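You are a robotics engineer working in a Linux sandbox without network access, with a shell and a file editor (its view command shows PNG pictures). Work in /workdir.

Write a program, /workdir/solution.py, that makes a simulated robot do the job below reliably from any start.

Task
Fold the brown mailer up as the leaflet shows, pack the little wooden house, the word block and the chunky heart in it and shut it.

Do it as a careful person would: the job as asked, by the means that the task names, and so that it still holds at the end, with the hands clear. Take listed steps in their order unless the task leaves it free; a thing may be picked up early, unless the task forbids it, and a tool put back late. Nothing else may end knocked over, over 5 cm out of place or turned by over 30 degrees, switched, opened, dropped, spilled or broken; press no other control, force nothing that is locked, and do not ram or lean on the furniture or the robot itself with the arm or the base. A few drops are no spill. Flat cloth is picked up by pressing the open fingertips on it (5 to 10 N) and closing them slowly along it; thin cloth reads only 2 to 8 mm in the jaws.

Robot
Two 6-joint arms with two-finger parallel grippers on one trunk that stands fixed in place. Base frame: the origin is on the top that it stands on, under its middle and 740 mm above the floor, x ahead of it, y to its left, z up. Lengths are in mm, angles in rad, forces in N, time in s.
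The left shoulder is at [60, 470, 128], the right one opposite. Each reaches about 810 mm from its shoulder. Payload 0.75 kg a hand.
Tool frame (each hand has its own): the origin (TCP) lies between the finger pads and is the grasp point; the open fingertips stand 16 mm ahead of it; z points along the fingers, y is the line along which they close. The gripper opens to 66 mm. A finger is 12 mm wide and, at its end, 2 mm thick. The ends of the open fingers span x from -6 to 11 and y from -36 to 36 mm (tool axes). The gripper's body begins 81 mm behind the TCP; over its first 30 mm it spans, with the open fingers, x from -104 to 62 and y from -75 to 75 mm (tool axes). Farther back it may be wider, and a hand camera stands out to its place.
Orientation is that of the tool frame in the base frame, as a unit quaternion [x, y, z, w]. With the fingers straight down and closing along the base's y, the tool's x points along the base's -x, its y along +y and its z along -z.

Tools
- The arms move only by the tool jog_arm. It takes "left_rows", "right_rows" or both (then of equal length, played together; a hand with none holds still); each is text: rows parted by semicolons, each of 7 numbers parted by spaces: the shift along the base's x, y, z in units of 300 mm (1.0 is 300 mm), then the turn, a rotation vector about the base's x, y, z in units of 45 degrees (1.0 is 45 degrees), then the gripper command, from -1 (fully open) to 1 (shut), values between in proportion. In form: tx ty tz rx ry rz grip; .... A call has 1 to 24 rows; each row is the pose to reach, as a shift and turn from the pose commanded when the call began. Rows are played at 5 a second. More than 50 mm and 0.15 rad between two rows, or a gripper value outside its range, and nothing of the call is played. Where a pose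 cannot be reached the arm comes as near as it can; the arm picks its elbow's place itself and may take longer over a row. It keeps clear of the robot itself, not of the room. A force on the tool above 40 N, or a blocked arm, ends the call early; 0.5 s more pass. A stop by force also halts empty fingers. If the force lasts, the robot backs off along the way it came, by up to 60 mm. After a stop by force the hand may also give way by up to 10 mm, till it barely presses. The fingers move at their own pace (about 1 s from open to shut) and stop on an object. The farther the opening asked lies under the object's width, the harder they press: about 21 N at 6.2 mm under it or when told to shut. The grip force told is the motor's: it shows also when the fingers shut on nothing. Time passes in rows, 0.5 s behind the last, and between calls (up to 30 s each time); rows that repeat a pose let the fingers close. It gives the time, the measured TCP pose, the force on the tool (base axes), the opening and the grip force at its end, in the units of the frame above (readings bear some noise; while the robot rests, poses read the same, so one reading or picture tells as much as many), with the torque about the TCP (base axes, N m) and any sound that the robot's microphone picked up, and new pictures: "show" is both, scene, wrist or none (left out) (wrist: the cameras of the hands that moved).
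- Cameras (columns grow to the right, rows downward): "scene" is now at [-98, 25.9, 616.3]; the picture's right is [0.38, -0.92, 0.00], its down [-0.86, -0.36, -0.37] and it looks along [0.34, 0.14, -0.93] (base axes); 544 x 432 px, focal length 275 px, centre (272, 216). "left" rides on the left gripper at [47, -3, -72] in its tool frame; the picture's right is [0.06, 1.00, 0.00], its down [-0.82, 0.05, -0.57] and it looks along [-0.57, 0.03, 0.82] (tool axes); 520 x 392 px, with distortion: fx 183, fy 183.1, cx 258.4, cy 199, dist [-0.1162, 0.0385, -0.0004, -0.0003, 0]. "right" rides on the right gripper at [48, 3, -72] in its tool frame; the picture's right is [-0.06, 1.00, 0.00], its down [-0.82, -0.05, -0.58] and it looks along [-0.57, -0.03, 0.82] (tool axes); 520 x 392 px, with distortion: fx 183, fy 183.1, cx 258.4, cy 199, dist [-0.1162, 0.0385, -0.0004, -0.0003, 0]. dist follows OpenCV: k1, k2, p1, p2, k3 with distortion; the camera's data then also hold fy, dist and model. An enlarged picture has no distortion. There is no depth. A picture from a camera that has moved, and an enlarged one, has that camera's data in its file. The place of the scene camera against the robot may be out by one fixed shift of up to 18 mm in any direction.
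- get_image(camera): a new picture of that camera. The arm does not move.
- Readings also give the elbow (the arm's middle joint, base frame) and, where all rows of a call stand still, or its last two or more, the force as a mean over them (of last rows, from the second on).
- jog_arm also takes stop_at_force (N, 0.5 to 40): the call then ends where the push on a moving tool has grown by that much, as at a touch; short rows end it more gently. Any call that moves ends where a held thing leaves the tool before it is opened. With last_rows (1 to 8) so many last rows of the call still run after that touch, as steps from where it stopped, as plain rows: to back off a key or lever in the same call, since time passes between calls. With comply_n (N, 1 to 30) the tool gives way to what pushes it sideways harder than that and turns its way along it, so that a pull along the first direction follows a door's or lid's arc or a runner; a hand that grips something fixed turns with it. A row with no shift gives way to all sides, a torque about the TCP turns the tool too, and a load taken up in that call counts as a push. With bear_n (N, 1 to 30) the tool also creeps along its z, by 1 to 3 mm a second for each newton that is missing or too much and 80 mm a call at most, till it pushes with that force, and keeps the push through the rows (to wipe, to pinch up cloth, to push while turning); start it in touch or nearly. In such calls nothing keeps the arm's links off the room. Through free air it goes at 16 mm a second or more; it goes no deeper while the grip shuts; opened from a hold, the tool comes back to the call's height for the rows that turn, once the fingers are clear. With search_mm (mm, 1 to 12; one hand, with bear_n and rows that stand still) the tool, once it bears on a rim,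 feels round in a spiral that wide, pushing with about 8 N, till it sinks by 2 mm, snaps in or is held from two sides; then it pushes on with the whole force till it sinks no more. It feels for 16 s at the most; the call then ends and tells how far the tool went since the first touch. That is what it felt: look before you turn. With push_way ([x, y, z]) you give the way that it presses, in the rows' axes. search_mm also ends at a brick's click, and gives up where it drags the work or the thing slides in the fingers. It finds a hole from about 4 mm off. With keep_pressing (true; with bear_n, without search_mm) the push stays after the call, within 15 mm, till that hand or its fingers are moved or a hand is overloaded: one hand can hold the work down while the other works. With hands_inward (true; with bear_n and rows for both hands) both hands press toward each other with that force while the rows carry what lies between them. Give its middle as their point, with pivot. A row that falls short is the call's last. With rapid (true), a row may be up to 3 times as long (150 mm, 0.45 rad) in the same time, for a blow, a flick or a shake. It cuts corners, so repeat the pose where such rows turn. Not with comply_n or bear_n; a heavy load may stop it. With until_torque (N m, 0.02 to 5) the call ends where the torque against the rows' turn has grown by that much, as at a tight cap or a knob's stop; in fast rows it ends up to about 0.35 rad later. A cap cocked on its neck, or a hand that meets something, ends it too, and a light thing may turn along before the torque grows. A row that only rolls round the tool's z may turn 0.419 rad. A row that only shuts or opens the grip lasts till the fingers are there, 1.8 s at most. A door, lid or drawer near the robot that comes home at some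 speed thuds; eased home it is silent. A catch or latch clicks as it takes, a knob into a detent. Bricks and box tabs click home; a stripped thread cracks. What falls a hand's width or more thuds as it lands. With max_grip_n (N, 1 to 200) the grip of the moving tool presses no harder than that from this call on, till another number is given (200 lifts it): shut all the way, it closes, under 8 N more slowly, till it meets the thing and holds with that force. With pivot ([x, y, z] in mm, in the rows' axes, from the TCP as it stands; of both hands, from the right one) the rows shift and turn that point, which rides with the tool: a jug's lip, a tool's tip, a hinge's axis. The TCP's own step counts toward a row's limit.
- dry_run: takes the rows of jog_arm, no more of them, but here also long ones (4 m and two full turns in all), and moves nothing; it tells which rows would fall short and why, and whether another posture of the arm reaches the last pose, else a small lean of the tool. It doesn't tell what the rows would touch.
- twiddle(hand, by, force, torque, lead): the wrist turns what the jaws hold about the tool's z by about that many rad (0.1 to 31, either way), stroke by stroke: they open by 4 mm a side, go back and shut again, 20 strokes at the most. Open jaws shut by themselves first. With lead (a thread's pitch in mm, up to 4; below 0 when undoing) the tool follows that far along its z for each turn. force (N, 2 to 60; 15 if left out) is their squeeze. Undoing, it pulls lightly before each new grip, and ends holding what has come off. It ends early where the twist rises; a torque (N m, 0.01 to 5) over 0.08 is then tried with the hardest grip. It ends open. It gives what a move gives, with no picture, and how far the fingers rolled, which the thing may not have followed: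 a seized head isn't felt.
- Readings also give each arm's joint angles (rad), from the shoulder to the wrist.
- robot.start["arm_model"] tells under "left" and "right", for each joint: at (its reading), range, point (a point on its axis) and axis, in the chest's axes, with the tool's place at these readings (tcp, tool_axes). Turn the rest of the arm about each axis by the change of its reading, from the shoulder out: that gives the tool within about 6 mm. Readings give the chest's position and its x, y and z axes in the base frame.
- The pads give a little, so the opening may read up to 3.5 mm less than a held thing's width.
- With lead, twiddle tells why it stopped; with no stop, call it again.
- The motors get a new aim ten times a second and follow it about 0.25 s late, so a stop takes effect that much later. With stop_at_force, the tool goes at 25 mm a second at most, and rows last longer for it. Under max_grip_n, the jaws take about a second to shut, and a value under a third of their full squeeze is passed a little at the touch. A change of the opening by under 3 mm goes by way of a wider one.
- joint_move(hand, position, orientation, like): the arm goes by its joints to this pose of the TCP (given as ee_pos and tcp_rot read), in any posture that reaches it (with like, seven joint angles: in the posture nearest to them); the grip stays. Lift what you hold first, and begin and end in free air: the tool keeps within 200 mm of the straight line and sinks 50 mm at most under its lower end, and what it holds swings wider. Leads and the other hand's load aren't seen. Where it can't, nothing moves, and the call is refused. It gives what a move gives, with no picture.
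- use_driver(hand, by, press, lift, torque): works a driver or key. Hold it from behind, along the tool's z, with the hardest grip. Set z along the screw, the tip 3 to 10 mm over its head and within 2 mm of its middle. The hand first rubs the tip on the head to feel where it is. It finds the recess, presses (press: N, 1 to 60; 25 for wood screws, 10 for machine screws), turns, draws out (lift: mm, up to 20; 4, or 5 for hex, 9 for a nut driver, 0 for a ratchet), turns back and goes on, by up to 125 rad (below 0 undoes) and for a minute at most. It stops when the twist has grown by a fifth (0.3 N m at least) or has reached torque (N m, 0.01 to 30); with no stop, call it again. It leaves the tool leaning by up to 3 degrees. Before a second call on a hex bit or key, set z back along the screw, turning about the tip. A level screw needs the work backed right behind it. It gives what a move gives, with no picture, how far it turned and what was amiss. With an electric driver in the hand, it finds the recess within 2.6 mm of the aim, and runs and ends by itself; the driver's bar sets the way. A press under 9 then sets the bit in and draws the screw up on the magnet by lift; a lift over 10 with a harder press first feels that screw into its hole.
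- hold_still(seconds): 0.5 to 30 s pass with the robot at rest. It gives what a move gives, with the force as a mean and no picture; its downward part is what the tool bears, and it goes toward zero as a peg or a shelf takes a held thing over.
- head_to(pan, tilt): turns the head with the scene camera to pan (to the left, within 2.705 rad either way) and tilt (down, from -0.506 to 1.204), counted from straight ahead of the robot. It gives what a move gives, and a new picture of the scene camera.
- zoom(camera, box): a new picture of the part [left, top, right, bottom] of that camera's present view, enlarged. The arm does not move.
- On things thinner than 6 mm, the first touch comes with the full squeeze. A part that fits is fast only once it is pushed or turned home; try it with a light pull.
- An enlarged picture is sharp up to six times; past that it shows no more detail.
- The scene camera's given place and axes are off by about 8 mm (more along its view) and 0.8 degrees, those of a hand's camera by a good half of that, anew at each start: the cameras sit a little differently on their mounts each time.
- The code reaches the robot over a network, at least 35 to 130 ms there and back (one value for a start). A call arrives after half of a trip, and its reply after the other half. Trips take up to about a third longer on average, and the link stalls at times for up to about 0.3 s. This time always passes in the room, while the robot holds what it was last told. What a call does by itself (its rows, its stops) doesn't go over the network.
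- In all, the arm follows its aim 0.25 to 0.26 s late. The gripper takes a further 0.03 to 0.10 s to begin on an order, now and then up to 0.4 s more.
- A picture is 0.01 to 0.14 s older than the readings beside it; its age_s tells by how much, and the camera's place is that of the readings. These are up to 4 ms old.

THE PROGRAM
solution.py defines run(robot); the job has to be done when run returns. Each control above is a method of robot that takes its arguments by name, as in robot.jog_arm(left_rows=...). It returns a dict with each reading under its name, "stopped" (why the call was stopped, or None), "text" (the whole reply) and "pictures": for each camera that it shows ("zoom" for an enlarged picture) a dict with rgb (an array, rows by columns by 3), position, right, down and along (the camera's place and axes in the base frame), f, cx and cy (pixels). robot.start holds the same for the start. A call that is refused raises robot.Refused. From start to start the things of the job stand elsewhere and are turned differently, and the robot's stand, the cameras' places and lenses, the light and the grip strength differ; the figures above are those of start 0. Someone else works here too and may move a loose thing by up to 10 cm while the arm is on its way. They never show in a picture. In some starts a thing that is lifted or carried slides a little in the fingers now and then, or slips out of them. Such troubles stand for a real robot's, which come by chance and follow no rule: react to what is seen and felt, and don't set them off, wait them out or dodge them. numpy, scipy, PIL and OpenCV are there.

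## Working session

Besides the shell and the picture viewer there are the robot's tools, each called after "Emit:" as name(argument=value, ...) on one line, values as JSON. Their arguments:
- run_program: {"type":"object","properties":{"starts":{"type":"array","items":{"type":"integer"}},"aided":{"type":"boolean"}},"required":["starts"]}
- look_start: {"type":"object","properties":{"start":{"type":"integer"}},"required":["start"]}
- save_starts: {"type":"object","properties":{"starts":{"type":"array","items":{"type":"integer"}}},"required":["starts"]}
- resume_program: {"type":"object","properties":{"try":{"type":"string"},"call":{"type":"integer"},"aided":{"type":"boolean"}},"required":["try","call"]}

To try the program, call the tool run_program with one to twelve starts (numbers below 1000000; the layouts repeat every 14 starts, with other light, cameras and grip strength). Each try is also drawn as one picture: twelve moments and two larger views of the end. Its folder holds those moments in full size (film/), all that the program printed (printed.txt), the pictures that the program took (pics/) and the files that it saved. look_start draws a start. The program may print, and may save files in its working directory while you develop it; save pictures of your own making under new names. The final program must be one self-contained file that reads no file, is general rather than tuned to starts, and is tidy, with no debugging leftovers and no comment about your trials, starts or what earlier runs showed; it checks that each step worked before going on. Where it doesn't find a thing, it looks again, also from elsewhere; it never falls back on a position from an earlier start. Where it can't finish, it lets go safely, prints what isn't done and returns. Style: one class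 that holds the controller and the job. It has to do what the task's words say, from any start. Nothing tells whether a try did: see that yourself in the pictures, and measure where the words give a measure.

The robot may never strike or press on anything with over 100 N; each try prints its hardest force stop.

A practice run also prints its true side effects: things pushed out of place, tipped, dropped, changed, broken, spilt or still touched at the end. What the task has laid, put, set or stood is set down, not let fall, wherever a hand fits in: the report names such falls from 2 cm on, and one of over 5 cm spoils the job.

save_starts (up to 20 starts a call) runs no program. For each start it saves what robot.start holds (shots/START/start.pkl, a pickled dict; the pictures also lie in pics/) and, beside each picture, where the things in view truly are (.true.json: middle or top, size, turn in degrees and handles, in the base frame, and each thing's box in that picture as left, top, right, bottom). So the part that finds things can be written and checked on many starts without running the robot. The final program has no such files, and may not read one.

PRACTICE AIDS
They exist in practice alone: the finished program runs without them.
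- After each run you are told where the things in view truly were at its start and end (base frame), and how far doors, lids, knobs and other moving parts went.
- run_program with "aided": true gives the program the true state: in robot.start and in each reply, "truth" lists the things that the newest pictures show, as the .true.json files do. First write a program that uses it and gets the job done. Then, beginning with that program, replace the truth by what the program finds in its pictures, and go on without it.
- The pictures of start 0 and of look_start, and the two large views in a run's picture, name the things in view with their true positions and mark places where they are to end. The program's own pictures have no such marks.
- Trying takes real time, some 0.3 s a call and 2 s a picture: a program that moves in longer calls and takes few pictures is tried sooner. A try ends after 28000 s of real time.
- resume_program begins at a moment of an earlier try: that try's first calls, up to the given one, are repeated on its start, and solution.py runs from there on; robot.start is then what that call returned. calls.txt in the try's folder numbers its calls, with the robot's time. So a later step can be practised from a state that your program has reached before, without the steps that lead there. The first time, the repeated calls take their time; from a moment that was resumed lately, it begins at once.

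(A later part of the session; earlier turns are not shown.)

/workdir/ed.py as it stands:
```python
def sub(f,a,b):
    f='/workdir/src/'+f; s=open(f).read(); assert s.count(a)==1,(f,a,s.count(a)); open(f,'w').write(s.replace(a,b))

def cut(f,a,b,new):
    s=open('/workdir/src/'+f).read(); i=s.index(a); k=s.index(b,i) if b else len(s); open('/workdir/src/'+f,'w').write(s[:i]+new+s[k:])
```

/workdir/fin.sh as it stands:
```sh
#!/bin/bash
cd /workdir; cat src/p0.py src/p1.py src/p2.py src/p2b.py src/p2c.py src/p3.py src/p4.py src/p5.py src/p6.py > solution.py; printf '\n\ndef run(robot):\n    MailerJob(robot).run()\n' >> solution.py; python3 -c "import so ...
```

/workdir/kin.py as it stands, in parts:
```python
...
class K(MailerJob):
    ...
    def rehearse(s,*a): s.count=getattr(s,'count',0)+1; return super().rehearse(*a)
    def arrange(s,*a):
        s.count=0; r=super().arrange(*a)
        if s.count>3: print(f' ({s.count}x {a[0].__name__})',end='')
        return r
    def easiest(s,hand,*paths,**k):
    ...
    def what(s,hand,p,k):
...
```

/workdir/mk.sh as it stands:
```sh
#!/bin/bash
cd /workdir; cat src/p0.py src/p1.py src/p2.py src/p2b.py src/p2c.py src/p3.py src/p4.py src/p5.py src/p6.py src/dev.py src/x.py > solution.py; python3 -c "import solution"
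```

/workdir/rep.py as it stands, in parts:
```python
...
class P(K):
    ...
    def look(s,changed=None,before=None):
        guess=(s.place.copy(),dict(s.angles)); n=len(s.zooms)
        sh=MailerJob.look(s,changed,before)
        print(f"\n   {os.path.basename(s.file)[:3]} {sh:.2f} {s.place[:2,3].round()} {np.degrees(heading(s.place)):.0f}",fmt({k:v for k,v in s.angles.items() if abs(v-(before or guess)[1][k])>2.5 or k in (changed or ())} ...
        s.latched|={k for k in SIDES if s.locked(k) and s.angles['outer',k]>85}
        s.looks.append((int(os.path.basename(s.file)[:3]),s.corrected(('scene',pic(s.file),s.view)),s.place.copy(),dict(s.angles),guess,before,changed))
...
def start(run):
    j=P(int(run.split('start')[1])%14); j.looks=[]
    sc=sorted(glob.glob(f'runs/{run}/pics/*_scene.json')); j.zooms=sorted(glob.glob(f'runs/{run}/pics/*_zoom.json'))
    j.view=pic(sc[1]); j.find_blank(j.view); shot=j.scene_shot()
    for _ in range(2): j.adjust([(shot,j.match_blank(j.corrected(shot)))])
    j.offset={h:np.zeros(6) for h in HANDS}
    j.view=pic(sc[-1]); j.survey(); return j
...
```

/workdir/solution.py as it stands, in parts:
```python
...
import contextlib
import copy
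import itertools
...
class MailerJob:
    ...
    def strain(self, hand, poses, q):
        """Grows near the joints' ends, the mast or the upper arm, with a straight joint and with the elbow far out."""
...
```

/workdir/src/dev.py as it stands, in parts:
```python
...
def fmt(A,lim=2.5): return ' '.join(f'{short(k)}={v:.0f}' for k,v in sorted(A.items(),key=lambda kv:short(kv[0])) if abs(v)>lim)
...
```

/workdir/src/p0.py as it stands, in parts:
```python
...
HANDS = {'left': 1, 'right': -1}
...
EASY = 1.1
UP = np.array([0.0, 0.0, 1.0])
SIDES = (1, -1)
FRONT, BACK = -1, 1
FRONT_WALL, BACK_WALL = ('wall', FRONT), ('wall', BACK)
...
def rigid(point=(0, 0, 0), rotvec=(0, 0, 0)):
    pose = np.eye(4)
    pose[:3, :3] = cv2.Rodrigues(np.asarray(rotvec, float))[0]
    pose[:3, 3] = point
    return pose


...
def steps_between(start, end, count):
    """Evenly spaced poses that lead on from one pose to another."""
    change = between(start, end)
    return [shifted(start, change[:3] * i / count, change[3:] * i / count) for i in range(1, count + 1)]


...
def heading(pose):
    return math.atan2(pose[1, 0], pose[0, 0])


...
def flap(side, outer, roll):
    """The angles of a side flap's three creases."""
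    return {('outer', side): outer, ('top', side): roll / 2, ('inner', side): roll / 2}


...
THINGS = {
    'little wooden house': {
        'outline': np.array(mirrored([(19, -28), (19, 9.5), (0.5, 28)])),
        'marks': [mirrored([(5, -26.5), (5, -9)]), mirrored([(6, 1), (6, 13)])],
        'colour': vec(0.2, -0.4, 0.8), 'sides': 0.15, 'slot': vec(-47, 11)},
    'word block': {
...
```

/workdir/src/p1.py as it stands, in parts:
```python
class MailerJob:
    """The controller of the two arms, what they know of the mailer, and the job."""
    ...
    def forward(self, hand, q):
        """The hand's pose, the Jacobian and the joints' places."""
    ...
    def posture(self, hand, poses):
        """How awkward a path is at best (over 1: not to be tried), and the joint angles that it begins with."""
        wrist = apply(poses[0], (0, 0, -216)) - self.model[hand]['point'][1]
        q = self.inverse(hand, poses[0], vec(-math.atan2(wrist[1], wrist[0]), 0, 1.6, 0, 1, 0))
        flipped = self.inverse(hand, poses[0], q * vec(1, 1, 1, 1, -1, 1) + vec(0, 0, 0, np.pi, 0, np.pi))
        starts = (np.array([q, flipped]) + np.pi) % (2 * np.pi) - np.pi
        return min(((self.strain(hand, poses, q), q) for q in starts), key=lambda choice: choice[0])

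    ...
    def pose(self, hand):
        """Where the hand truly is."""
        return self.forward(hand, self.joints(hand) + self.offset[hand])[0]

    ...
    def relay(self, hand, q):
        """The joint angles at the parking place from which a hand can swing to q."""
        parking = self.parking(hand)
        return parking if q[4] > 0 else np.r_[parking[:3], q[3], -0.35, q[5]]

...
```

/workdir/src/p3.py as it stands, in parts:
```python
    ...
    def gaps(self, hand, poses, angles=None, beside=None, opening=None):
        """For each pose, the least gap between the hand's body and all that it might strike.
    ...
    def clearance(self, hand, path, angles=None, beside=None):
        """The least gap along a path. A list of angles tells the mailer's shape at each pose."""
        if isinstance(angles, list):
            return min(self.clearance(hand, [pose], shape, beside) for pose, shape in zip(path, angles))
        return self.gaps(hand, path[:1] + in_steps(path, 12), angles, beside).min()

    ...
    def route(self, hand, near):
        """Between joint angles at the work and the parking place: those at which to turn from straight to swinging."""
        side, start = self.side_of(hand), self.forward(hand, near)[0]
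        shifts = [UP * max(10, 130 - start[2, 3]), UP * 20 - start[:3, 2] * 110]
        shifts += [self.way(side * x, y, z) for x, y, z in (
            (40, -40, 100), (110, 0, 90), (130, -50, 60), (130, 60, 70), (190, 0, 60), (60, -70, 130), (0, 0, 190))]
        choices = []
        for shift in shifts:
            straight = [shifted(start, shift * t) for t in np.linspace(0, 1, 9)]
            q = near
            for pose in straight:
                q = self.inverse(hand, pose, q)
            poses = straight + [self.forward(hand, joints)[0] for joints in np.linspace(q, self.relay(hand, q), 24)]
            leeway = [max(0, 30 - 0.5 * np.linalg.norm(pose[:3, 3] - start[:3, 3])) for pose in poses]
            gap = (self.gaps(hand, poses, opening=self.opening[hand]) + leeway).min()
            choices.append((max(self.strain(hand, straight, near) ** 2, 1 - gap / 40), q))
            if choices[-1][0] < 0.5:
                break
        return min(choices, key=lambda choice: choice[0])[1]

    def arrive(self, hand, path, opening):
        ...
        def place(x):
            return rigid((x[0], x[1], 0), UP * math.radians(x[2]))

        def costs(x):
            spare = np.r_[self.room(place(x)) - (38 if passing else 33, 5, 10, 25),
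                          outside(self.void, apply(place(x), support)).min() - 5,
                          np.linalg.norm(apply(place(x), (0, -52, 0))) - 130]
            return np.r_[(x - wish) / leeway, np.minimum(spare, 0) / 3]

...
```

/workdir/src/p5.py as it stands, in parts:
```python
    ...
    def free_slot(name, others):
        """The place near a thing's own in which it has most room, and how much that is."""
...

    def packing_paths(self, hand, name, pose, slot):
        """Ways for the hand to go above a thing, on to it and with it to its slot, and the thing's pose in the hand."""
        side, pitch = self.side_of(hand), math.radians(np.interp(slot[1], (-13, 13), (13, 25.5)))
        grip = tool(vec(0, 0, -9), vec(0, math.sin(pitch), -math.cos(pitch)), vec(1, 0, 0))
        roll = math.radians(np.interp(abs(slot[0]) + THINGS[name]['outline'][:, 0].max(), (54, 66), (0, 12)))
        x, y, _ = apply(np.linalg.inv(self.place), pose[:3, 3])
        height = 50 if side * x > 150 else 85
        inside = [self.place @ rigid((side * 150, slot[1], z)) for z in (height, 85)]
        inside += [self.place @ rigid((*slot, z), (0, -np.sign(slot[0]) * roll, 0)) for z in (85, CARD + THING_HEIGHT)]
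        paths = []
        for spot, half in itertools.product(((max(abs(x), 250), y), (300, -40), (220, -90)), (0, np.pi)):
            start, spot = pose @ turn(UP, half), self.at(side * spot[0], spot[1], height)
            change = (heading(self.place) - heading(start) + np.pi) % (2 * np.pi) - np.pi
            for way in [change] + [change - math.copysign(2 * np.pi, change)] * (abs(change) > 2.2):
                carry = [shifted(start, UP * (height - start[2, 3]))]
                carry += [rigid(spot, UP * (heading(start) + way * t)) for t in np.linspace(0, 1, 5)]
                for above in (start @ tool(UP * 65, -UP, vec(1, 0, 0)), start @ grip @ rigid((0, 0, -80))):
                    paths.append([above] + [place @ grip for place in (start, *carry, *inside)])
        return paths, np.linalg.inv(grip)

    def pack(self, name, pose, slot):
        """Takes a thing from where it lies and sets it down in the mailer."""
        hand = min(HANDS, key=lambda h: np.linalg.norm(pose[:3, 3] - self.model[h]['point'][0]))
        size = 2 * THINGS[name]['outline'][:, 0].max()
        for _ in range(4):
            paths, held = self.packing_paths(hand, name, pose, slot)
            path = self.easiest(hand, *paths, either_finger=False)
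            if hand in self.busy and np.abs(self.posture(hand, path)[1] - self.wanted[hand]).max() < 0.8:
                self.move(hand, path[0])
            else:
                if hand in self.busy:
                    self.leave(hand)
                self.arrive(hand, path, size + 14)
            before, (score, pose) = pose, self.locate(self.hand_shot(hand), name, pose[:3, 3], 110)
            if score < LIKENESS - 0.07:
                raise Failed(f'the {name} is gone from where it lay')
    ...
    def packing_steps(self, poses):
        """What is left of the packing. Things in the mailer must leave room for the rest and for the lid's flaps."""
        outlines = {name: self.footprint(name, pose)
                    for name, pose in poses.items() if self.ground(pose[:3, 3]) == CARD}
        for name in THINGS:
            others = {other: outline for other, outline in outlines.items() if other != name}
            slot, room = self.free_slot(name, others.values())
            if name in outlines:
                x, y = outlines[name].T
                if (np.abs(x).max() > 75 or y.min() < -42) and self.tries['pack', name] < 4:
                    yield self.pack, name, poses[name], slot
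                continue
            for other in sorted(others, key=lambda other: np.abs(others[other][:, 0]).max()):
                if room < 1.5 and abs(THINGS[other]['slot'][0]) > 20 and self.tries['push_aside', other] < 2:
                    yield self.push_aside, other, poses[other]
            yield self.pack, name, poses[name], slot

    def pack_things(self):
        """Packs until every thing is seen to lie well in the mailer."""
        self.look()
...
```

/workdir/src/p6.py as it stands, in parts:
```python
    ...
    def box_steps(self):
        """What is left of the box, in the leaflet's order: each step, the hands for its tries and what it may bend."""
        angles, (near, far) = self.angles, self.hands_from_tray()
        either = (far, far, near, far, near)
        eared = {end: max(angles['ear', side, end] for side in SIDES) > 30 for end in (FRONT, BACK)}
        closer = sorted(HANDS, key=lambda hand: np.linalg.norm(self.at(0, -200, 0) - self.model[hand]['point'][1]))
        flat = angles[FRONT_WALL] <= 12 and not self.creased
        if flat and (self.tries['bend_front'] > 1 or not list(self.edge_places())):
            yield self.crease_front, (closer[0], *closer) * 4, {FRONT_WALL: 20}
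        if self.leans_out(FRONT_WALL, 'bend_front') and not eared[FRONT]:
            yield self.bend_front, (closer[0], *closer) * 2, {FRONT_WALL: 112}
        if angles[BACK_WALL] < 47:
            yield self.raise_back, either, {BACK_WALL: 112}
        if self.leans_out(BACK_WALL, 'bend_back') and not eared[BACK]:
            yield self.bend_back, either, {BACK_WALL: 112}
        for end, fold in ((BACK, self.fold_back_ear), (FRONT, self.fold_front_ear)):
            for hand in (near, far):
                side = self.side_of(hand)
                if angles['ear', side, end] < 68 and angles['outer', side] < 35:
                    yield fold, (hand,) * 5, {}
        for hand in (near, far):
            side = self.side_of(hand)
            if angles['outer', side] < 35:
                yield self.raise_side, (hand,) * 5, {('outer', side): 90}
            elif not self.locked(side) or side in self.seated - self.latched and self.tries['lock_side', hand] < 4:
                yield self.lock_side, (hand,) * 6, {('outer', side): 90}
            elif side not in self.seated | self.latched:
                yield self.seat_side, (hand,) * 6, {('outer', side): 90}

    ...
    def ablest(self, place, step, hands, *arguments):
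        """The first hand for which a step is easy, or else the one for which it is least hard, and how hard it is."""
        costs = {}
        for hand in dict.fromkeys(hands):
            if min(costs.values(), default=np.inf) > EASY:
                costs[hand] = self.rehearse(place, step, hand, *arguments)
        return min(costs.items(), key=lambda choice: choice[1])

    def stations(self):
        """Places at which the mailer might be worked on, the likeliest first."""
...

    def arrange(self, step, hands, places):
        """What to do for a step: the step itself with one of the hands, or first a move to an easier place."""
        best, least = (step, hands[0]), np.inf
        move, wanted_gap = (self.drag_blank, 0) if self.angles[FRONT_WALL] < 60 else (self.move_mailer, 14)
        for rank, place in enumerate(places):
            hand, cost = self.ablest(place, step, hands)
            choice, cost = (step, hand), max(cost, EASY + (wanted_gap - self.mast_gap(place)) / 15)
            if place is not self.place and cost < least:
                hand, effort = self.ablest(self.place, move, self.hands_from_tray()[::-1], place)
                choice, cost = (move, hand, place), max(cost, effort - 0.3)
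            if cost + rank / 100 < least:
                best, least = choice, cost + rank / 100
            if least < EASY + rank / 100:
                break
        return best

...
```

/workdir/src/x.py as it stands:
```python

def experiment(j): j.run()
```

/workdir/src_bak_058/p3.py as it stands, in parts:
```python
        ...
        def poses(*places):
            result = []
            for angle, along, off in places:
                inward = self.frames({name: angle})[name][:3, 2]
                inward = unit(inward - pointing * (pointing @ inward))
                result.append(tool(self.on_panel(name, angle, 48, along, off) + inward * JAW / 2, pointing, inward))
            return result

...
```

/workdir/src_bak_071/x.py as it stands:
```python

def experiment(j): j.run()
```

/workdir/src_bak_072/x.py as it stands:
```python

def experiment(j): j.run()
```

View /workdir/runs/072_start220/film.png

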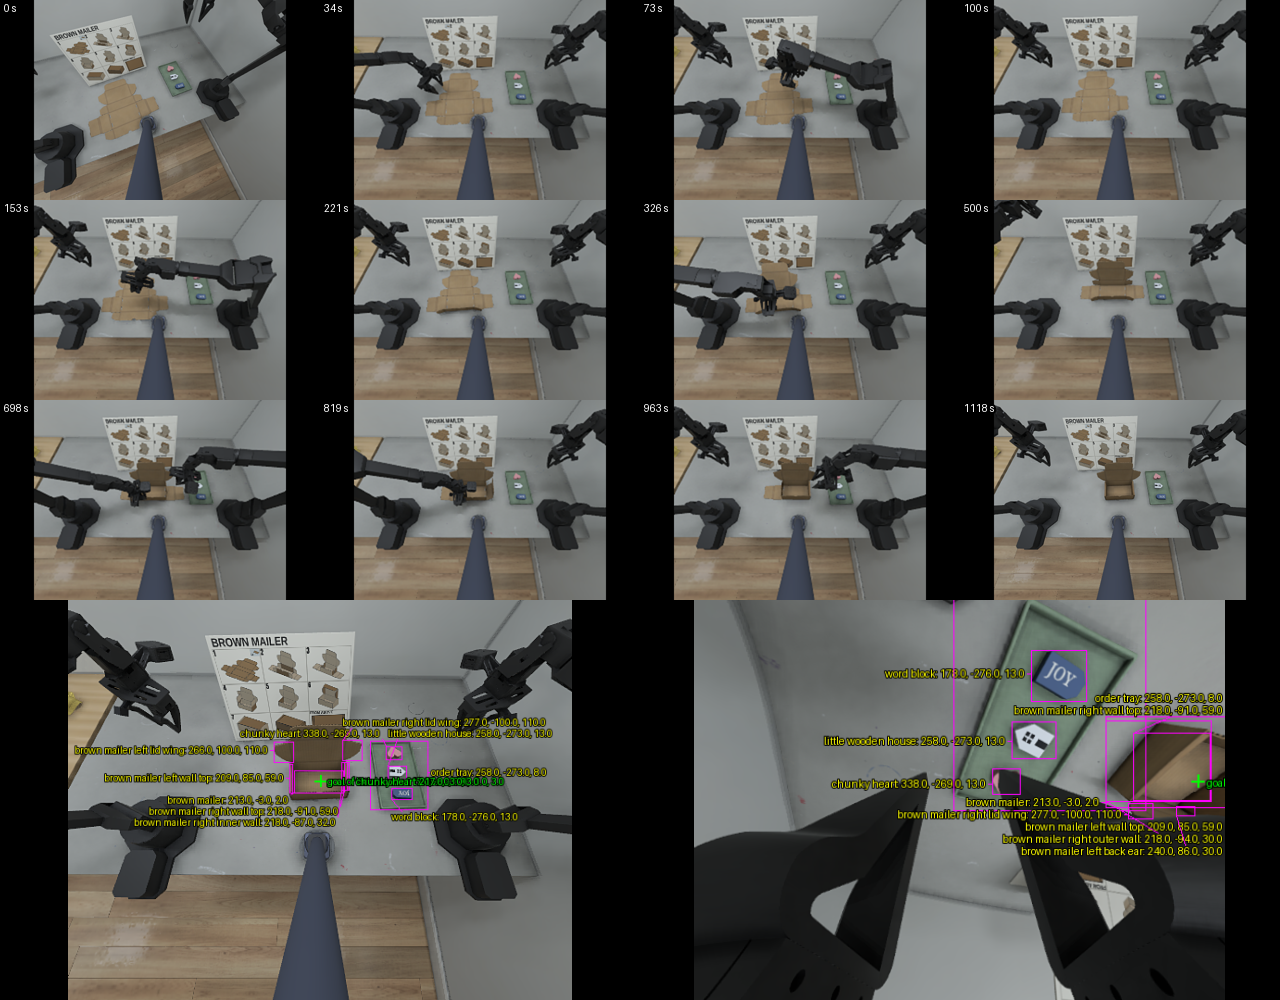

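```bash
cd /workdir; ./mk.sh; ls runs/072_start220/pics/*zoom.png | tail -16 | xargs -n1 basename | tr '\n' ' '; cat > t_p.py <<'EOF'
from rep import *
j=start('072_start220')
print('tray',j.tray_middle.round(),np.round(j.tray[0],2).tolist(),j.tray[1].round())
j.place=rigid((213,-3,0),UP*np.radians(-87))
for s in SIDES: j.angles.update({**flap(s,89.5,179),('ear',s,FRONT):89.5,('ear',s,BACK):89.5})
j.angles.update({FRONT_WALL:89,BACK_WALL:87}); j.latched={1,-1}
j.zooms=j.zooms[-2:]
for _ in range(1):
    j.look(); print(fmt(j.angles,-1))
name='little wooden house'; pose=j.things[name]; slot=j.free_slot(name,[])[0]
j.now='p'; j.told=set()
paths,held=j.packing_paths('right',name,pose,slot)
print(slot)
for p in paths: print(f"{j.posture('right',p)[0]:.2f} {j.clearance('right',p):.0f} {j.what('right',p,{})}",j.gaps('right',p).round())
EOF
python3 t_p.py; sed -n '/def survey/,/^$/p' src/p2c.py; grep -n "def leaflet_gap" -A8 src/*.py; grep -n "def posture" -A22 src/p1.py;  grep -n "def strain" -A18 src/p1.py
```

```text
507_zoom.png 508_zoom.png 509_zoom.png 510_zoom.png 511_zoom.png 512_zoom.png 513_zoom.png 514_zoom.png 515_zoom.png 516_zoom.png 517_zoom.png 518_zoom.png 519_zoom.png 520_zoom.png 521_zoom.png 522_zoom.png tray [ 257. -277.   21.] [[-1.0, -0.04], [0.04, -1.0], [1.0, 0.04], [-0.04, 1.0]] [-115.  365.  382. -209.]

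   521 0.82 [211.  -4.] -87 lid=3  BW=87 FW=90 e+b=90 e+f=90 e-b=90 e-f=90 floor=0 i+=90 i-=90 lid=3 o+=90 o-=90 t+=90 t-=90 tuck=0 w+=-1 w-=-1
[-47.  11.]
0.49 -10  p1b3w+ [ 48.  -9. -10. -10.  40.  42.  48.  48.  21.  39.  17.   8.]
0.49 -19  p0b3w+ [ -7.  -9. -10. -10.  40.  42.  48.  48.  21.  39.  17.   8.]
1000.11 8  p10b0FW [48. 39. 48. 48. 48. 48. 48. 48. 21. 39. 17.  8.]
1000.11 8  p10b0FW [48. 39. 48. 48. 48. 48. 48. 48. 21. 39. 17.  8.]
1.62 -10  p1b3w+ [ 48.  -9. -10.  48.  48.  48.  48.  48.  21.  39.  17.   8.]
1.62 -19  p0b3w+ [ -7.  -9. -10.  48.  48.  48.  48.  48.  21.  39.  17.   8.]
1000.11 8  p10b0FW [48. 39. 48. 48. 48. 48. 48. 48. 21. 39. 17.  8.]
1000.11 8  p10b0FW [48. 39. 48. 48. 48. 48. 48. 48. 21. 39. 17.  8.]
0.49 -10  p1b3w+ [ 48.  -9. -10.  29.  48.  48.  48.  48.  21.  39.  17.   8.]
0.49 -19  p0b3w+ [ -7.  -9. -10.  29.  48.  48.  48.  48.  21.  39.  17.   8.]
1000.11 8  p10b0FW [48. 39. 48. 48. 48. 48. 48. 48. 21. 39. 17.  8.]
1000.11 8  p10b0FW [48. 39. 48. 48. 48. 48. 48. 48. 21. 39. 17.  8.]
    def survey(self):
        """Finds the tray and the floor beyond the table. The leaflet stands behind the flat blank."""
        grain, camera = 4, self.corrected(('scene', self.view, self.view))
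        rgb, points = self.from_above(camera, (150, 0), 560, grain)
        flat = apply(np.linalg.inv(self.place), points)
        beside = np.min([outside(panel['figure'], flat) for panel in PANELS.values()], 0)
        lit = (rgb.sum(2) > 120) & (beside > 8)
        colour = np.log(cv2.GaussianBlur(rgb, (3, 3), 0) + 5)
        colour -= np.median(colour[lit & (beside < 40)], 0)
        figures = []
        for mix, least, area in (((-0.6, 1, -0.4), 0.07, 12000), ((1, 0, -1), 0.2, 40000)):
            mask = cv2.morphologyEx((lit & (colour @ mix > least)).astype(np.uint8), cv2.MORPH_OPEN, np.ones((3, 3)))
            _, labels, stats, _ = cv2.connectedComponentsWithStats(mask)
            large = np.flatnonzero(stats[1:, cv2.CC_STAT_AREA] * grain ** 2 > area) + 1
            figures.append(points[np.isin(labels, large)][:, :2])
        green, floor = figures
        if not len(green):
            raise Failed('the tray was not found')
        self.tray_middle = vec(*green.mean(0), TRAY_FLOOR + THING_HEIGHT)
        self.tray = convex(cv2.boxPoints(cv2.minAreaRect(np.float32(green))))
        self.void = convex(floor if len(floor) else [(2000, 0), (2100, 0), (2100, 100)])
        self.leaflet = np.linalg.inv(self.place @ rigid((0, 280, 0)))

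src/p2c.py:27:    def leaflet_gap(self, points):
src/p2c.py-28-        """How far points are from the leaflet, which leans back."""
src/p2c.py-29-        x, y, z = apply(self.leaflet, points).T
src/p2c.py-30-        return np.max([0.5 * z - 0.86 * y, np.abs(x) - 250, z - 280], 0)
src/p2c.py-31-
src/p2c.py-32-    def ground(self, point):
src/p2c.py-33-        """The height of what a thing rests on at this point."""
src/p2c.py-34-        if outside(PANELS['floor']['figure'], apply(np.linalg.inv(self.place), point)) < 0:
src/p2c.py-35-            return CARD
59:    def posture(self, hand, poses):
60-        """How awkward a path is at best (over 1: not to be tried), and the joint angles that it begins with."""
61-        wrist = apply(poses[0], (0, 0, -216)) - self.model[hand]['point'][1]
62-        q = self.inverse(hand, poses[0], vec(-math.atan2(wrist[1], wrist[0]), 0, 1.6, 0, 1, 0))
63-        flipped = self.inverse(hand, poses[0], q * vec(1, 1, 1, 1, -1, 1) + vec(0, 0, 0, np.pi, 0, np.pi))
64-        starts = (np.array([q, flipped]) + np.pi) % (2 * np.pi) - np.pi
65-        return min(((self.strain(hand, poses, q), q) for q in starts), key=lambda choice: choice[0])
66-
67-    def strain(self, hand, poses, q):
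68-        """Grows near the joints' ends, the mast or the upper arm, with a straight joint and with the elbow far out."""
69-        limits, bend, worst = self.model[hand]['range'], np.sign(q[4]), 0
70-        for pose in poses:
71-            q = self.inverse(hand, pose, q)
72-            now, _, points = self.forward(hand, q)
73-            body = apply(pose, HAND_RIM)
74-            mast = np.linalg.norm(body[:, :2] - np.outer(body[:, 2], MAST_LEAN), axis=1)
75-            own = cdist(body, np.linspace(points[1], points[2], 6)).min()
76-            margins = (np.minimum(q - limits[:, 0], limits[:, 1] - q).min() / 0.1, bend * q[4] / 0.15, q[2] / 0.35,
77-                       (mast.min() - MAST_RADIUS) / 20, (own - 60) / 30)
78-            worst = max(worst, 1 / max(min(margins), 1e-3), np.abs(between(now, pose)[:3]).max(),
79-                        (abs(points[2, 1]) - 490) / 30)
80-        return worst + (abs(q[3]) + abs(q[5])) / 50
81-
67:    def strain(self, hand, poses, q):
68-        """Grows near the joints' ends, the mast or the upper arm, with a straight joint and with the elbow far out."""
69-        limits, bend, worst = self.model[hand]['range'], np.sign(q[4]), 0
70-        for pose in poses:
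71-            q = self.inverse(hand, pose, q)
72-            now, _, points = self.forward(hand, q)
73-            body = apply(pose, HAND_RIM)
74-            mast = np.linalg.norm(body[:, :2] - np.outer(body[:, 2], MAST_LEAN), axis=1)
75-            own = cdist(body, np.linspace(points[1], points[2], 6)).min()
76-            margins = (np.minimum(q - limits[:, 0], limits[:, 1] - q).min() / 0.1, bend * q[4] / 0.15, q[2] / 0.35,
77-                       (mast.min() - MAST_RADIUS) / 20, (own - 60) / 30)
78-            worst = max(worst, 1 / max(min(margins), 1e-3), np.abs(between(now, pose)[:3]).max(),
79-                        (abs(points[2, 1]) - 490) / 30)
80-        return worst + (abs(q[3]) + abs(q[5])) / 50
81-
82-    # Readings
83-
84-    def read_pose(self, hand):
85-        x, y, z, w = self.reply[hand + '_tcp_rot']
```

```bash
cd /workdir; cat > t_s.py <<'EOF'
import sys,glob
for d in sorted(glob.glob('runs/072_start2*'))+['runs/071_start204']:
    L=[l.split() for l in open(d+'/calls.txt')]; t=[float(l[1]) for l in L]
    out=[]
    for i in range(1,len(L)):
        if L[i][3]=='hold_still':
            dt=t[i]-t[i-1]
            if 3.8<dt<5.2 and L[i-2][3]=='hold_still': out.append(f'seat@{i+1}')
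            elif dt>7.5: out.append('.')
    print(d[-3:],*out)
EOF
python3 t_s.py; grep -n "EASY =" src/*.py; sed -n 1,66p src/p4.py; sed -n 80,120p src/p4.py
```

```text
212 . . . . . . . . . seat@389 . . . . .
213 . . . . . . . . . seat@404 . . . .
214 . . . . . . . . . . seat@443 . . . .
215 . . . . . . . . . seat@462 . . . .
216 . . . . . . . . . . . . .
217 . . . . . . . . . . . . .
218 . . . . . . . . seat@405 . seat@479 . . . .
219 . . . . . . . . seat@378 . . . . .
220 seat@74 seat@76 seat@78 . . . . . . . . .
221 . . . . . . . . seat@411 . seat@483 . . . .
222 . . . . . . . . . . . . .
223 . . . . . . . . . . . . .
204 . . . . . . . . seat@423 . . . . .
src/p0.py:39:EASY = 1.1

    # The lid

    def crease_tuck(self, hand):
        """Pinches a corner of the tuck flap and bends it so that it will rest at some 62 degrees.

        By the flap, the lid is held upright, or bent back if it has sunk.
        """
        side, helper = self.side_of(hand), self.other(hand)
        lid, now = self.angles['lid'], self.angles['tuck']
        angle = np.interp(now, (48, 66, 90), (111, 66, 25))
        paths = []
        for slant, lean in ((50, 0), (62, 0), (50, -15), (62, -15), (40, -20)):
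            pointing = -vec(side * math.sin(math.radians(slant)), math.cos(math.radians(slant)), 0)
            grasp = tool(vec(side * 47, 235, CARD / 2), pointing, UP)
            poses = [self.frames({'lid': a, 'tuck': b})['tuck'] @ grasp
                     for a, b in np.linspace((lid, now), (lean - 0.6 * lid, angle), 9)]
            paths.append([poses[0] @ rigid((0, 0, -50))] + poses)
        self.hold_side(helper)
        path = self.easiest(hand, *paths)
        self.take_hold(hand, path)
        self.move(hand, path[2:], step=6, free=False)
        self.dwell()
        self.move(hand, path[-2:5:-1], step=6, free=False)
        self.angles.update({'lid': lid * 0.4, 'tuck': 62})
        self.let_go(hand)
        self.release_side(helper)

    def fold_wing(self, hand, angle=155):
        """One finger sweeps a wing round, the other backs the lid."""
        side, helper = self.side_of(hand), self.other(hand)
        name, frame = ('wing', side), self.frames()['lid']
        now, inward = self.angles[name], frame[:3, 2]
        arc = [(now, 34, 24), *((a, np.interp(a, (20, 70), (34, 37)), 1) for a in np.linspace(now, angle, 12))]
        tips = [self.on_panel(name, a, reach, 163, off) for a, reach, off in arc]
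        openings = [max(0, (tip - frame[:3, 3]) @ inward + np.interp(a, (100, 130), (5, 0)))
                    for tip, (a, _, _) in zip(tips, arc)]
        ways = [frame[:3, :3] @ vec(-side * math.cos(pitch), -math.sin(pitch), 0) for pitch in np.radians((15, 28, 40))]
        points = [tip - inward * opening / 2 for tip, opening in zip(tips, openings)]
        path = self.easiest(hand, *([tool(point, way, inward) for point in points] for way in ways), angles={name: 90})
        self.hold_side(helper)
        self.arrive(hand, path, openings[0])
        self.work(hand, path[1:], openings[1:])
        self.dwell()
        back = [i for i, (a, _, _) in enumerate(arc) if a > 75][-2::-1]
        self.work(hand, [path[i] for i in back], [openings[i] for i in back])
        self.move(hand, shifted(self.goal(hand), self.way(side * 25, 0, 0)), free=False)
        self.angles[name] = 92
        self.leave(hand)
        self.release_side(helper)

    @staticmethod
    def touching(point, inward, way, closing):
        """The pose in which the nearest corner of the shut fingertips meets a face at this point."""
        pose = tool(point, way, closing)
        return shifted(pose, -inward * (np.abs(inward @ pose[:3, :2]) @ (5, 2)))

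    def hold_side(self, hand, along=15, force=24, beside=None):
        """Presses on the top of a side wall, clear of the lid."""
        side = self.side_of(hand)
        paths = [[tool(self.at(side * 86, along, 68), self.lean(side, yaw, 40), UP)] for yaw in (20, 0, -20, -35)]
        self.arrive(hand, self.easiest(hand, *paths, beside=beside), 0)
        self.press(hand, force, 8, self.way(-side * force / 8, 0, 0))

    def release_side(self, hand):
        self.bear({hand: np.zeros(3)})
        self.arrive(hand, path, 0)
        self.move(hand, path[1:], step=4, free=False)
        self.bear({hand: -UP * 8})
        self.dwell()
        self.move(hand, shifted(self.goal(hand), UP * 30), free=False)
        self.angles.update({'lid': 180 - self.angles[BACK_WALL], 'tuck': 90})
        self.leave(hand)

    def tuck_in(self, hand):
        """One finger brings the lid down, while the other turns the tuck flap in behind the front wall."""
        side, helper, slant = self.side_of(hand), self.other(hand), self.angles[BACK_WALL] - 90
        lid, tuck = self.angles['lid'] + slant, self.angles['tuck']
        stages = [(a, tuck, 32, 44) for a in np.linspace(lid, max(lid, 34), 4)]
        stages += [(38, 85, 34, 45), (42, 100, 35, 45), (47, 113, 35, 45), (54, 114, 35, 45), (61, 112, 35, 45),
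                   (68, 108, 30, 45), (74, 102, 21, 45), (80, 92, 11, 45)]
        shapes = [{'lid': lid - slant, 'tuck': tuck} for lid, tuck, _, _ in stages]
        pairs = [(apply(frames['tuck'], (-side * 35, 210.8 + ahead, 0)),
                  apply(frames['lid'], (-side * 35, 210.8 - behind, 0)))
                 for frames, (_, _, ahead, behind) in zip(map(self.frames, shapes), stages)]
        openings = [min(JAW, np.linalg.norm(front - rear)) for front, rear in pairs]
        paths = []
        for leans in ((40, 20), (50, 35), (30, 5), (55, 50)):
            path = []
            for (front, rear), lean in zip(pairs, np.radians(np.linspace(*leans, len(pairs)))):
                square = unit(np.cross(self.way(1, 0, 0), front - rear))
                way = square * math.cos(lean) - self.way(side, 0, 0) * math.sin(lean)
                path.append(tool((front + rear) / 2 - way * 5 * math.tan(lean), way, front - rear))
            paths.append([path[0] @ rigid((0, 0, -40))] + path)
        self.hold_side(helper, 10)
        path = self.easiest(hand, *paths, angles=shapes[:1] + shapes)
        self.arrive(hand, path, JAW)
        for pose, opening in zip(path[1:], openings):
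            self.move(hand, pose, step=4, openings=[opening])
            self.settle(hand, 2)
        self.move(hand, shifted(self.goal(hand), UP * 30), free=False, openings=[JAW])
        self.angles.update({'lid': 80, 'tuck': 97})
        self.leave(hand)
        self.release_side(helper)
```

```bash
cd /workdir; cat > e_.py <<'EOF'
from ed import sub,cut
sub('p6.py','elif side not in self.seated | self.latched:','elif side not in self.seated:')
sub('p6.py','def arrange(self, step, hands, places):','def arrange(self, step, hands, places, *arguments):')
sub('p6.py','hand, cost = self.ablest(place, step, hands)\n','hand, cost = self.ablest(place, step, hands, *arguments)\n')
sub('p5.py','''    def packing_paths(self, hand, name, pose, slot):
        """Ways for the hand to go above a thing, on to it and with it to its slot, and the thing's pose in the hand."""
''','''    def packer(self, pose):
        """The hand whose arm stands nearer to a thing."""
        return min(HANDS, key=lambda hand: np.linalg.norm(pose[:3, 3] - self.model[hand]['point'][0]))

    def packing_path(self, hand, name, pose, slot):
        """The hand's way above a thing, on to it and with it to its slot, and the thing's pose in the hand."""
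''')
sub('p5.py','''        return paths, np.linalg.inv(grip)
''','''        return self.easiest(hand, *paths, either_finger=False), np.linalg.inv(grip)

    def make_way(self, name, pose, slot):
        """Draws the mailer to a place at which it lets the hand get at a thing."""
        places = itertools.islice(self.stations(), 30)
        step, *arguments = self.arrange(self.packing_path, [self.packer(pose)], places, name, pose, slot)
        if step == self.move_mailer:
            step(*arguments)
''')
sub('p5.py','''        hand = min(HANDS, key=lambda h: np.linalg.norm(pose[:3, 3] - self.model[h]['point'][0]))
        size = 2 * THINGS[name]['outline'][:, 0].max()
        for _ in range(4):
            paths, held = self.packing_paths(hand, name, pose, slot)
            path = self.easiest(hand, *paths, either_finger=False)
''','''        hand, size = self.packer(pose), 2 * THINGS[name]['outline'][:, 0].max()
        for _ in range(4):
            path, held = self.packing_path(hand, name, pose, slot)
''')
sub('p5.py','''                    yield self.push_aside, other, poses[other]
''','''                    yield self.push_aside, other, poses[other]
            effort = self.rehearse(self.place, self.packing_path, self.packer(poses[name]), name, poses[name], slot)
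            if effort > EASY and self.tries['make_way', name] < 3:
                yield self.make_way, name, poses[name], slot
''')
EOF
python3 e_.py; grep -n "packing_paths" src/*.py *.py | grep -v -e final_ -e solution; ./mk.sh; cat > t_p.py <<'EOF'
from kin import *
import time
class Q(K):
    def attempt(s,step,*a):
        print(' >',step.__name__,a[0][:5],end='',flush=True); super().attempt(step,*a); print(s.place[:2,3].round(),round(np.degrees(heading(s.place))),end='')
for arg in sys.argv[1:]:
    lay,x,y,a=map(int,arg.split(','))
    j=Q(lay); j.place=rigid((x,y,0),UP*np.radians(a)); t=time.time()
    for s in SIDES: j.angles.update({**flap(s,89.5,179),('ear',s,FRONT):89.5,('ear',s,BACK):89.5})
    j.angles.update({FRONT_WALL:89,BACK_WALL:87,'lid':3}); j.latched={1,-1}; j.highest|=j.angles
    print(arg,end=':')
    try: j.pack_things(); print(' |',end='')
    except Failed as e: print(' GAVE UP',e,end='')
    print(f' {time.time()-t:.0f}s',flush=True)
EOF
python3 t_p.py 10,211,-4,-87 10,205,20,-90 10,200,-30,-80 11,205,-10,-93 12,197,-5,-88 13,204,-5,-94 8,198,0,-91 > k1.txt 2>&1 & python3 t_p.py 0,205,-10,-93 1,205,-10,-93 2,205,-10,-93 3,200,-10,-93 4,205,-10,-93 5,205,-10,-93 6,215,-5,-91 7,197,-10,-93 9,205,-5,-90 > k2.txt 2>&1; wait; cat k1.txt k2.txt
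```

```text
e_.py:5:sub('p5.py','''    def packing_paths(self, hand, name, pose, slot):
e_.py:27:            paths, held = self.packing_paths(hand, name, pose, slot)
t_p.py:12:paths,held=j.packing_paths('right',name,pose,slot)
10,211,-4,-87: > make_way littl[215.  20.] -90 > pack littl[215.  20.] -90 > pack word [215.  20.] -90 > pack chunk[215.  20.] -90 | 5s
10,205,20,-90: > pack littl[205.  20.] -90 > pack word [205.  20.] -90 > pack chunk[205.  20.] -90 | 4s
10,200,-30,-80: > make_way littl[215.  20.] -90 > pack littl[215.  20.] -90 > pack word [215.  20.] -90 > pack chunk[215.  20.] -90 | 5s
11,205,-10,-93: > make_way littl[215. -20.] -90 > pack littl[215. -20.] -90 > pack word [215. -20.] -90 > pack chunk [pack:c l 0.7/5 p10b0FW][215. -20.] -90 | 5s
12,197,-5,-88: > pack littl[197.  -5.] -88 > pack word [197.  -5.] -88 > pack chunk[197.  -5.] -88 | 5s
13,204,-5,-94: > pack littl[204.  -5.] -94 > pack word [204.  -5.] -94 > pack chunk[204.  -5.] -94 | 4s
8,198,0,-91: > pack littl[198.   0.] -91 > pack word  <route pack:w l -8>[198.   0.] -91 > pack chunk[198.   0.] -91 | 4s
0,205,-10,-93: > pack littl[205. -10.] -93 > pack word [205. -10.] -93 > pack chunk[205. -10.] -93 | 5s
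1,205,-10,-93: > pack littl[205. -10.] -93 > pack word [205. -10.] -93 > pack chunk[205. -10.] -93 | 5s
2,205,-10,-93: > pack littl[205. -10.] -93 > pack word [205. -10.] -93 > pack chunk[205. -10.] -93 | 6s
3,200,-10,-93: > pack littl[200. -10.] -93 > pack word [200. -10.] -93 > pack chunk[200. -10.] -93 | 5s
4,205,-10,-93: > pack littl[205. -10.] -93 > pack word [205. -10.] -93 > pack chunk[205. -10.] -93 | 5s
5,205,-10,-93: > pack littl[205. -10.] -93 > pack word [205. -10.] -93 > pack chunk[205. -10.] -93 | 5s
6,215,-5,-91: > pack littl[215.  -5.] -91 > pack word [215.  -5.] -91 > pack chunk[215.  -5.] -91 | 4s
7,197,-10,-93: > pack littl[197. -10.] -93 > pack word  <route pack:w l -8>[197. -10.] -93 > pack chunk[197. -10.] -93 | 5s
9,205,-5,-90: > pack littl[205.  -5.] -90 > pack word [205.  -5.] -90 > pack chunk[205.  -5.] -90 | 4s
```

```bash
cd /workdir; cat > t_r.py <<'EOF'
from kin import *
class Q(K):
    def route(s,hand,near):
        q=MailerJob.route(s,hand,near); st=s.forward(hand,near)[0]; P=steps_between(st,s.forward(hand,q)[0],10)+[s.forward(hand,x)[0] for x in np.linspace(q,s.relay(hand,q),40)]
        g=s.gaps(hand,P,opening=s.opening[hand]); h=g+[max(0,20-0.5*np.linalg.norm(p[:3,3]-st[:3,3])) for p in P]
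        if h.min()<6:
            i=h.argmin(); print('\nstart',st[:3,3].round(),'worst',i,P[i][:3,3].round(),P[i][:3,2].round(1),g.round().astype(int).tolist(),s.what(hand,P[i:i+1],{}),np.degrees(near).round(),np.degrees(q).round(),np.degrees(s.relay(hand,q)).round())
        return q
for arg in sys.argv[1:]:
    lay,x,y,a=map(int,arg.split(','))
    j=Q(lay); j.place=rigid((x,y,0),UP*np.radians(a))
    for s in SIDES: j.angles.update({**flap(s,89.5,179),('ear',s,FRONT):89.5,('ear',s,BACK):89.5})
    j.angles.update({FRONT_WALL:89,BACK_WALL:87,'lid':3}); j.latched={1,-1}; j.highest|=j.angles
    j.pack_things()
EOF
python3 t_r.py 7,197,-10,-93 8,198,0,-91; grep -n "def relay" -A10 src/p1.py; grep -n "def swing_to" -A22 src/p1.py
```

```text
start [180. -59.  93.] worst 17 [253.  17. 156.] [ 0.4 -0.1 -0.9] [39, 43, 43, 43, 43, 43, 43, 43, 44, 44, 44, 35, 28, 23, 11, 1, -5, -8, -4, -4, -2, 8, 18, 25, 33, 40, 46, 48, 48, 48, 48, 48, 48, 48, 48, 48, 48, 48, 48, 48, 48, 48, 48, 48, 48, 48, 48, 48, 48, 48]  room [ 86.  29.  76. -26.  64. -85.] [ 86.  27.  71. -25.  69. -88.] [ 25. -24. 116.   0.  88.   1.]

start [183. -49.  93.] worst 18 [262.  38. 159.] [ 0.4 -0.1 -0.9] [39, 43, 43, 43, 43, 43, 43, 43, 44, 44, 44, 35, 27, 23, 11, 1, -5, -5, -8, -4, -2, 4, 13, 22, 31, 38, 45, 48, 48, 48, 48, 48, 48, 48, 48, 48, 48, 48, 48, 48, 48, 48, 48, 48, 48, 48, 48, 48, 48, 48]  room [ 86.  28.  78. -26.  64. -83.] [ 86.  26.  73. -25.  69. -86.] [ 25. -24. 116.   0.  88.   1.]
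230:    def relay(self, hand, q):
231-        """The joint angles at the parking place from which a hand can swing to q."""
232-        parking = self.parking(hand)
233-        return parking if q[4] > 0 else np.r_[parking[:3], q[3], -0.35, q[5]]
234-
235-    def send(self, hand, aim):
236-        """Gives a joint command outright, where rows only tell the change."""
237-        target = self.forward(hand, aim)[0] @ rigid((0, 0, -FINGER_END))
238-        rotvec = between(np.eye(4), target)[3:]
239-        angle = np.linalg.norm(rotvec)
240-        try:
217:    def swing_to(self, hand, q):
218-        """Takes a hand through free air by its joints. The wrist passes its straight pose at the parking place only."""
219-        q, before = q - self.offset[hand], self.wanted[hand]
220-        self.bias[hand] = np.zeros(6)
221-        if q[4] * before[4] < 0:
222-            relay = self.relay(hand, q if q[4] < 0 else before)
223-            first, second = (np.r_[relay[:4], math.copysign(relay[4], end[4]), relay[5]] for end in (before, q))
224-            self.follow({hand: [self.command(hand, first)]})
225-            self.wanted[hand] = first
226-            self.send(hand, second)
227-            before = second
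228-        self.follow({hand: [self.command(hand, self.allow_for(hand, q, q - before))]})
229-
230-    def relay(self, hand, q):
231-        """The joint angles at the parking place from which a hand can swing to q."""
232-        parking = self.parking(hand)
233-        return parking if q[4] > 0 else np.r_[parking[:3], q[3], -0.35, q[5]]
234-
235-    def send(self, hand, aim):
236-        """Gives a joint command outright, where rows only tell the change."""
237-        target = self.forward(hand, aim)[0] @ rigid((0, 0, -FINGER_END))
238-        rotvec = between(np.eye(4), target)[3:]
239-        angle = np.linalg.norm(rotvec)
```

```bash
cd /workdir; cat > e_.py <<'EOF'
from ed import sub,cut
sub('p3.py','''            choices.append((max(self.strain(hand, straight, near) ** 2, 1 - gap / 40), q))
            if choices[-1][0] < 0.5:
                break
        return min(choices, key=lambda choice: choice[0])[1]
''','''            costs = self.strain(hand, straight[1:], near) ** 2, 1 - gap / 40
            if max(costs) < 0.5:
                return q
            choices.append((2 * max(costs) + costs[1] + max(0, 1 - gap / 8), q))
        return min(choices, key=lambda choice: choice[0])[1]
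''')
EOF
cp src/p3.py /tmp/p3_before.py; python3 e_.py; sed -i 's/^            if max(costs) < 0.5:/            DBG and print(np.round(costs,2).tolist(),end=" ")\n&/' src/p3.py; ./mk.sh; sed -i '/DBG and print/d' src/p3.py; sed -i 's/^import copy$/import copy\nDBG=0/' solution.py; cat > t_r.py <<'EOF'
from kin import *
import solution
class Q(K):
    def route(s,hand,near):
        st=s.forward(hand,near)[0]; solution.DBG=st[1,3]<-30 and st[2,3]<100
        q=MailerJob.route(s,hand,near); P=steps_between(st,s.forward(hand,q)[0],10)+[s.forward(hand,x)[0] for x in np.linspace(q,s.relay(hand,q),40)]
        g=s.gaps(hand,P,opening=s.opening[hand]); h=g+[max(0,20-0.5*np.linalg.norm(p[:3,3]-st[:3,3])) for p in P]
        if solution.DBG: print('\nstart',st[:3,3].round(),'via',s.forward(hand,q)[0][:3,3].round(),h.min().round())
        return q
for arg in sys.argv[1:]:
    lay,x,y,a=map(int,arg.split(','))
    j=Q(lay); j.place=rigid((x,y,0),UP*np.radians(a))
    for s in SIDES: j.angles.update({**flap(s,89.5,179),('ear',s,FRONT):89.5,('ear',s,BACK):89.5})
    j.angles.update({FRONT_WALL:89,BACK_WALL:87,'lid':3}); j.latched={1,-1}; j.highest|=j.angles
    j.pack_things()
EOF
python3 t_r.py 7,197,-10,-93 8,198,0,-91 3,190,-10,-93 0,205,-15,-90
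```

```text
[1.14, 1.17] [1000078.8, 0.63] [1000077.79, 0.84] [1.08, 0.51] [177.19, -0.11] [0.6, 1.09] [1.12, -0.08] [1000076.64, 0.05] [0.89, -0.21] 
start [180. -59.  93.] via [180. -59. 283.] 46.0
[1.09, 1.12] [1000077.64, 0.67] [1000076.59, 0.92] [0.98, 0.57] [45.4, -0.04] [0.56, 1.1] [1.03, -0.06] [1000075.39, 0.15] [0.85, -0.21] 
start [183. -49.  93.] via [183. -49. 283.] 46.0
[2.65, 1.14] [1000078.36, 0.64] [1000077.31, 0.89] [2.47, 0.55] [1000073.66, -0.07] [1.04, 1.09] [2.63, -0.07] [1000076.15, 0.11] [1.81, -0.21] 
start [173. -59.  93.] via [173. -59. 283.] 46.0
[0.45, 1.1] [1000078.19, 0.6] [241.72, 0.88] [0.55, 0.56] [29.33, -0.06] [0.37, 1.09] [0.61, -0.07] [1000075.82, 0.12] [2.92, -0.21] 
start [191. -65.  93.] via [191. 125. 153.] 43.0
```

```bash
cd /workdir; grep -c DBG src/*.py | grep -v ":0"; ./mk.sh; python3 kin.py 0 1 2 3 4 5 6 > k1.txt 2>&1 & python3 kin.py 7 8 9 10 11 12 13 > k2.txt 2>&1; wait; cat k1.txt k2.txt | sed 's/ \[fold_back_ear:. . 0..\/4 p10b1e.f\]//g'
```

```text
0 : (4x bend_front) dr->(251,-43,81) mr->(215,-20,-90)
1 : (4x bend_front) dr->(299,-113,86) <route bend_front:r r 5> mr->(215,-20,-90)
2 : (4x bend_front) dr->(295,-42,91) [bend_front:r l 0.4/5 p0b1hand] mr->(214,-33,-91)
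3 : (4x bend_front) dr->(205,-125,101) mr->(199,-54,-89) mr->(199,-20,-90)
4 : (4x bend_front) dr->(296,-47,83) <route bend_front:r r 6> mr->(214,-40,-88)
5 : (4x bend_front) dr->(335,-11,60) mr->(215,-20,-172) mr->(215,-20,-90)
6 : (4x bend_front) dr->(252,-33,95) [bend_front:r l 0.5/5 p0b1hand] mr->(215,-20,-90)
7 : (4x bend_front) dr->(209,-144,78) mr->(202,-30,-91)
8 : (4x bend_front) dr->(221,-74,67) mr->(210,-36,-170) mr->(202,-63,-91) mr->(202,-20,-90)
9 : (4x bend_front) dr->(338,-36,124) mr->(211,-84,-93) mr->(215,-20,-90)
10 : (4x crease_front) dl->(131,155,-86) (5x raise_back) ml->(163,12,-43) (4x raise_back) (9x bend_back) ml->(215,42,-88)
11 : (4x bend_front) dr->(281,-116,66) mr->(223,-75,-94) mr->(215,-20,-90) [pack:c l 0.7/5 p10b0FW]
12 : (4x bend_front) dr->(215,-74,107) <route bend_front:r r 6> mr->(203,-65,-90) mr->(203,-20,-90)
13 : (4x bend_front) dr->(220,-62,108) <route bend_front:r r 6> (5x raise_back) mr->(205,-82,-105) ml->(207,-20,-90)
```

```bash
cd /workdir; ./fin.sh; grep -c DBG solution.py; cp solution.py final_073.py; rm -rf src_bak_073; cp -r src src_bak_073; diff final_072.py final_073.py; ls runs | tail -3
```

```text
2118 solution.py
0
1148,1150c1148,1151
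<             choices.append((max(self.strain(hand, straight, near) ** 2, 1 - gap / 40), q))
<             if choices[-1][0] < 0.5:
<                 break
---
>             costs = self.strain(hand, straight[1:], near) ** 2, 1 - gap / 40
>             if max(costs) < 0.5:
>                 return q
>             choices.append((2 * max(costs) + costs[1] + max(0, 1 - gap / 8), q))
1810,1811c1811,1816
<     def packing_paths(self, hand, name, pose, slot):
<         """Ways for the hand to go above a thing, on to it and with it to its slot, and the thing's pose in the hand."""
---
>     def packer(self, pose):
>         """The hand whose arm stands nearer to a thing."""
>         return min(HANDS, key=lambda hand: np.linalg.norm(pose[:3, 3] - self.model[hand]['point'][0]))
> 
>     def packing_path(self, hand, name, pose, slot):
>         """The hand's way above a thing, on to it and with it to its slot, and the thing's pose in the hand."""
1828c1833,1840
<         return paths, np.linalg.inv(grip)
---
>         return self.easiest(hand, *paths, either_finger=False), np.linalg.inv(grip)
> 
>     def make_way(self, name, pose, slot):
>         """Draws the mailer to a place at which it lets the hand get at a thing."""
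>         places = itertools.islice(self.stations(), 30)
>         step, *arguments = self.arrange(self.packing_path, [self.packer(pose)], places, name, pose, slot)
>         if step == self.move_mailer:
>             step(*arguments)
1832,1833c1844
<         hand = min(HANDS, key=lambda h: np.linalg.norm(pose[:3, 3] - self.model[h]['point'][0]))
<         size = 2 * THINGS[name]['outline'][:, 0].max()
---
>         hand, size = self.packer(pose), 2 * THINGS[name]['outline'][:, 0].max()
1835,1836c1846
<             paths, held = self.packing_paths(hand, name, pose, slot)
<             path = self.easiest(hand, *paths, either_finger=False)
---
>             path, held = self.packing_path(hand, name, pose, slot)
1929a1940,1942
>             effort = self.rehearse(self.place, self.packing_path, self.packer(poses[name]), name, poses[name], slot)
>             if effort > EASY and self.tries['make_way', name] < 3:
>                 yield self.make_way, name, poses[name], slot
1993c2006
<             elif side not in self.seated | self.latched:
---
>             elif side not in self.seated:
2050c2063
<     def arrange(self, step, hands, places):
---
>     def arrange(self, step, hands, places, *arguments):
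2055c2068
<             hand, cost = self.ablest(place, step, hands)
---
>             hand, cost = self.ablest(place, step, hands, *arguments)
072_start221
072_start222
072_start223
```

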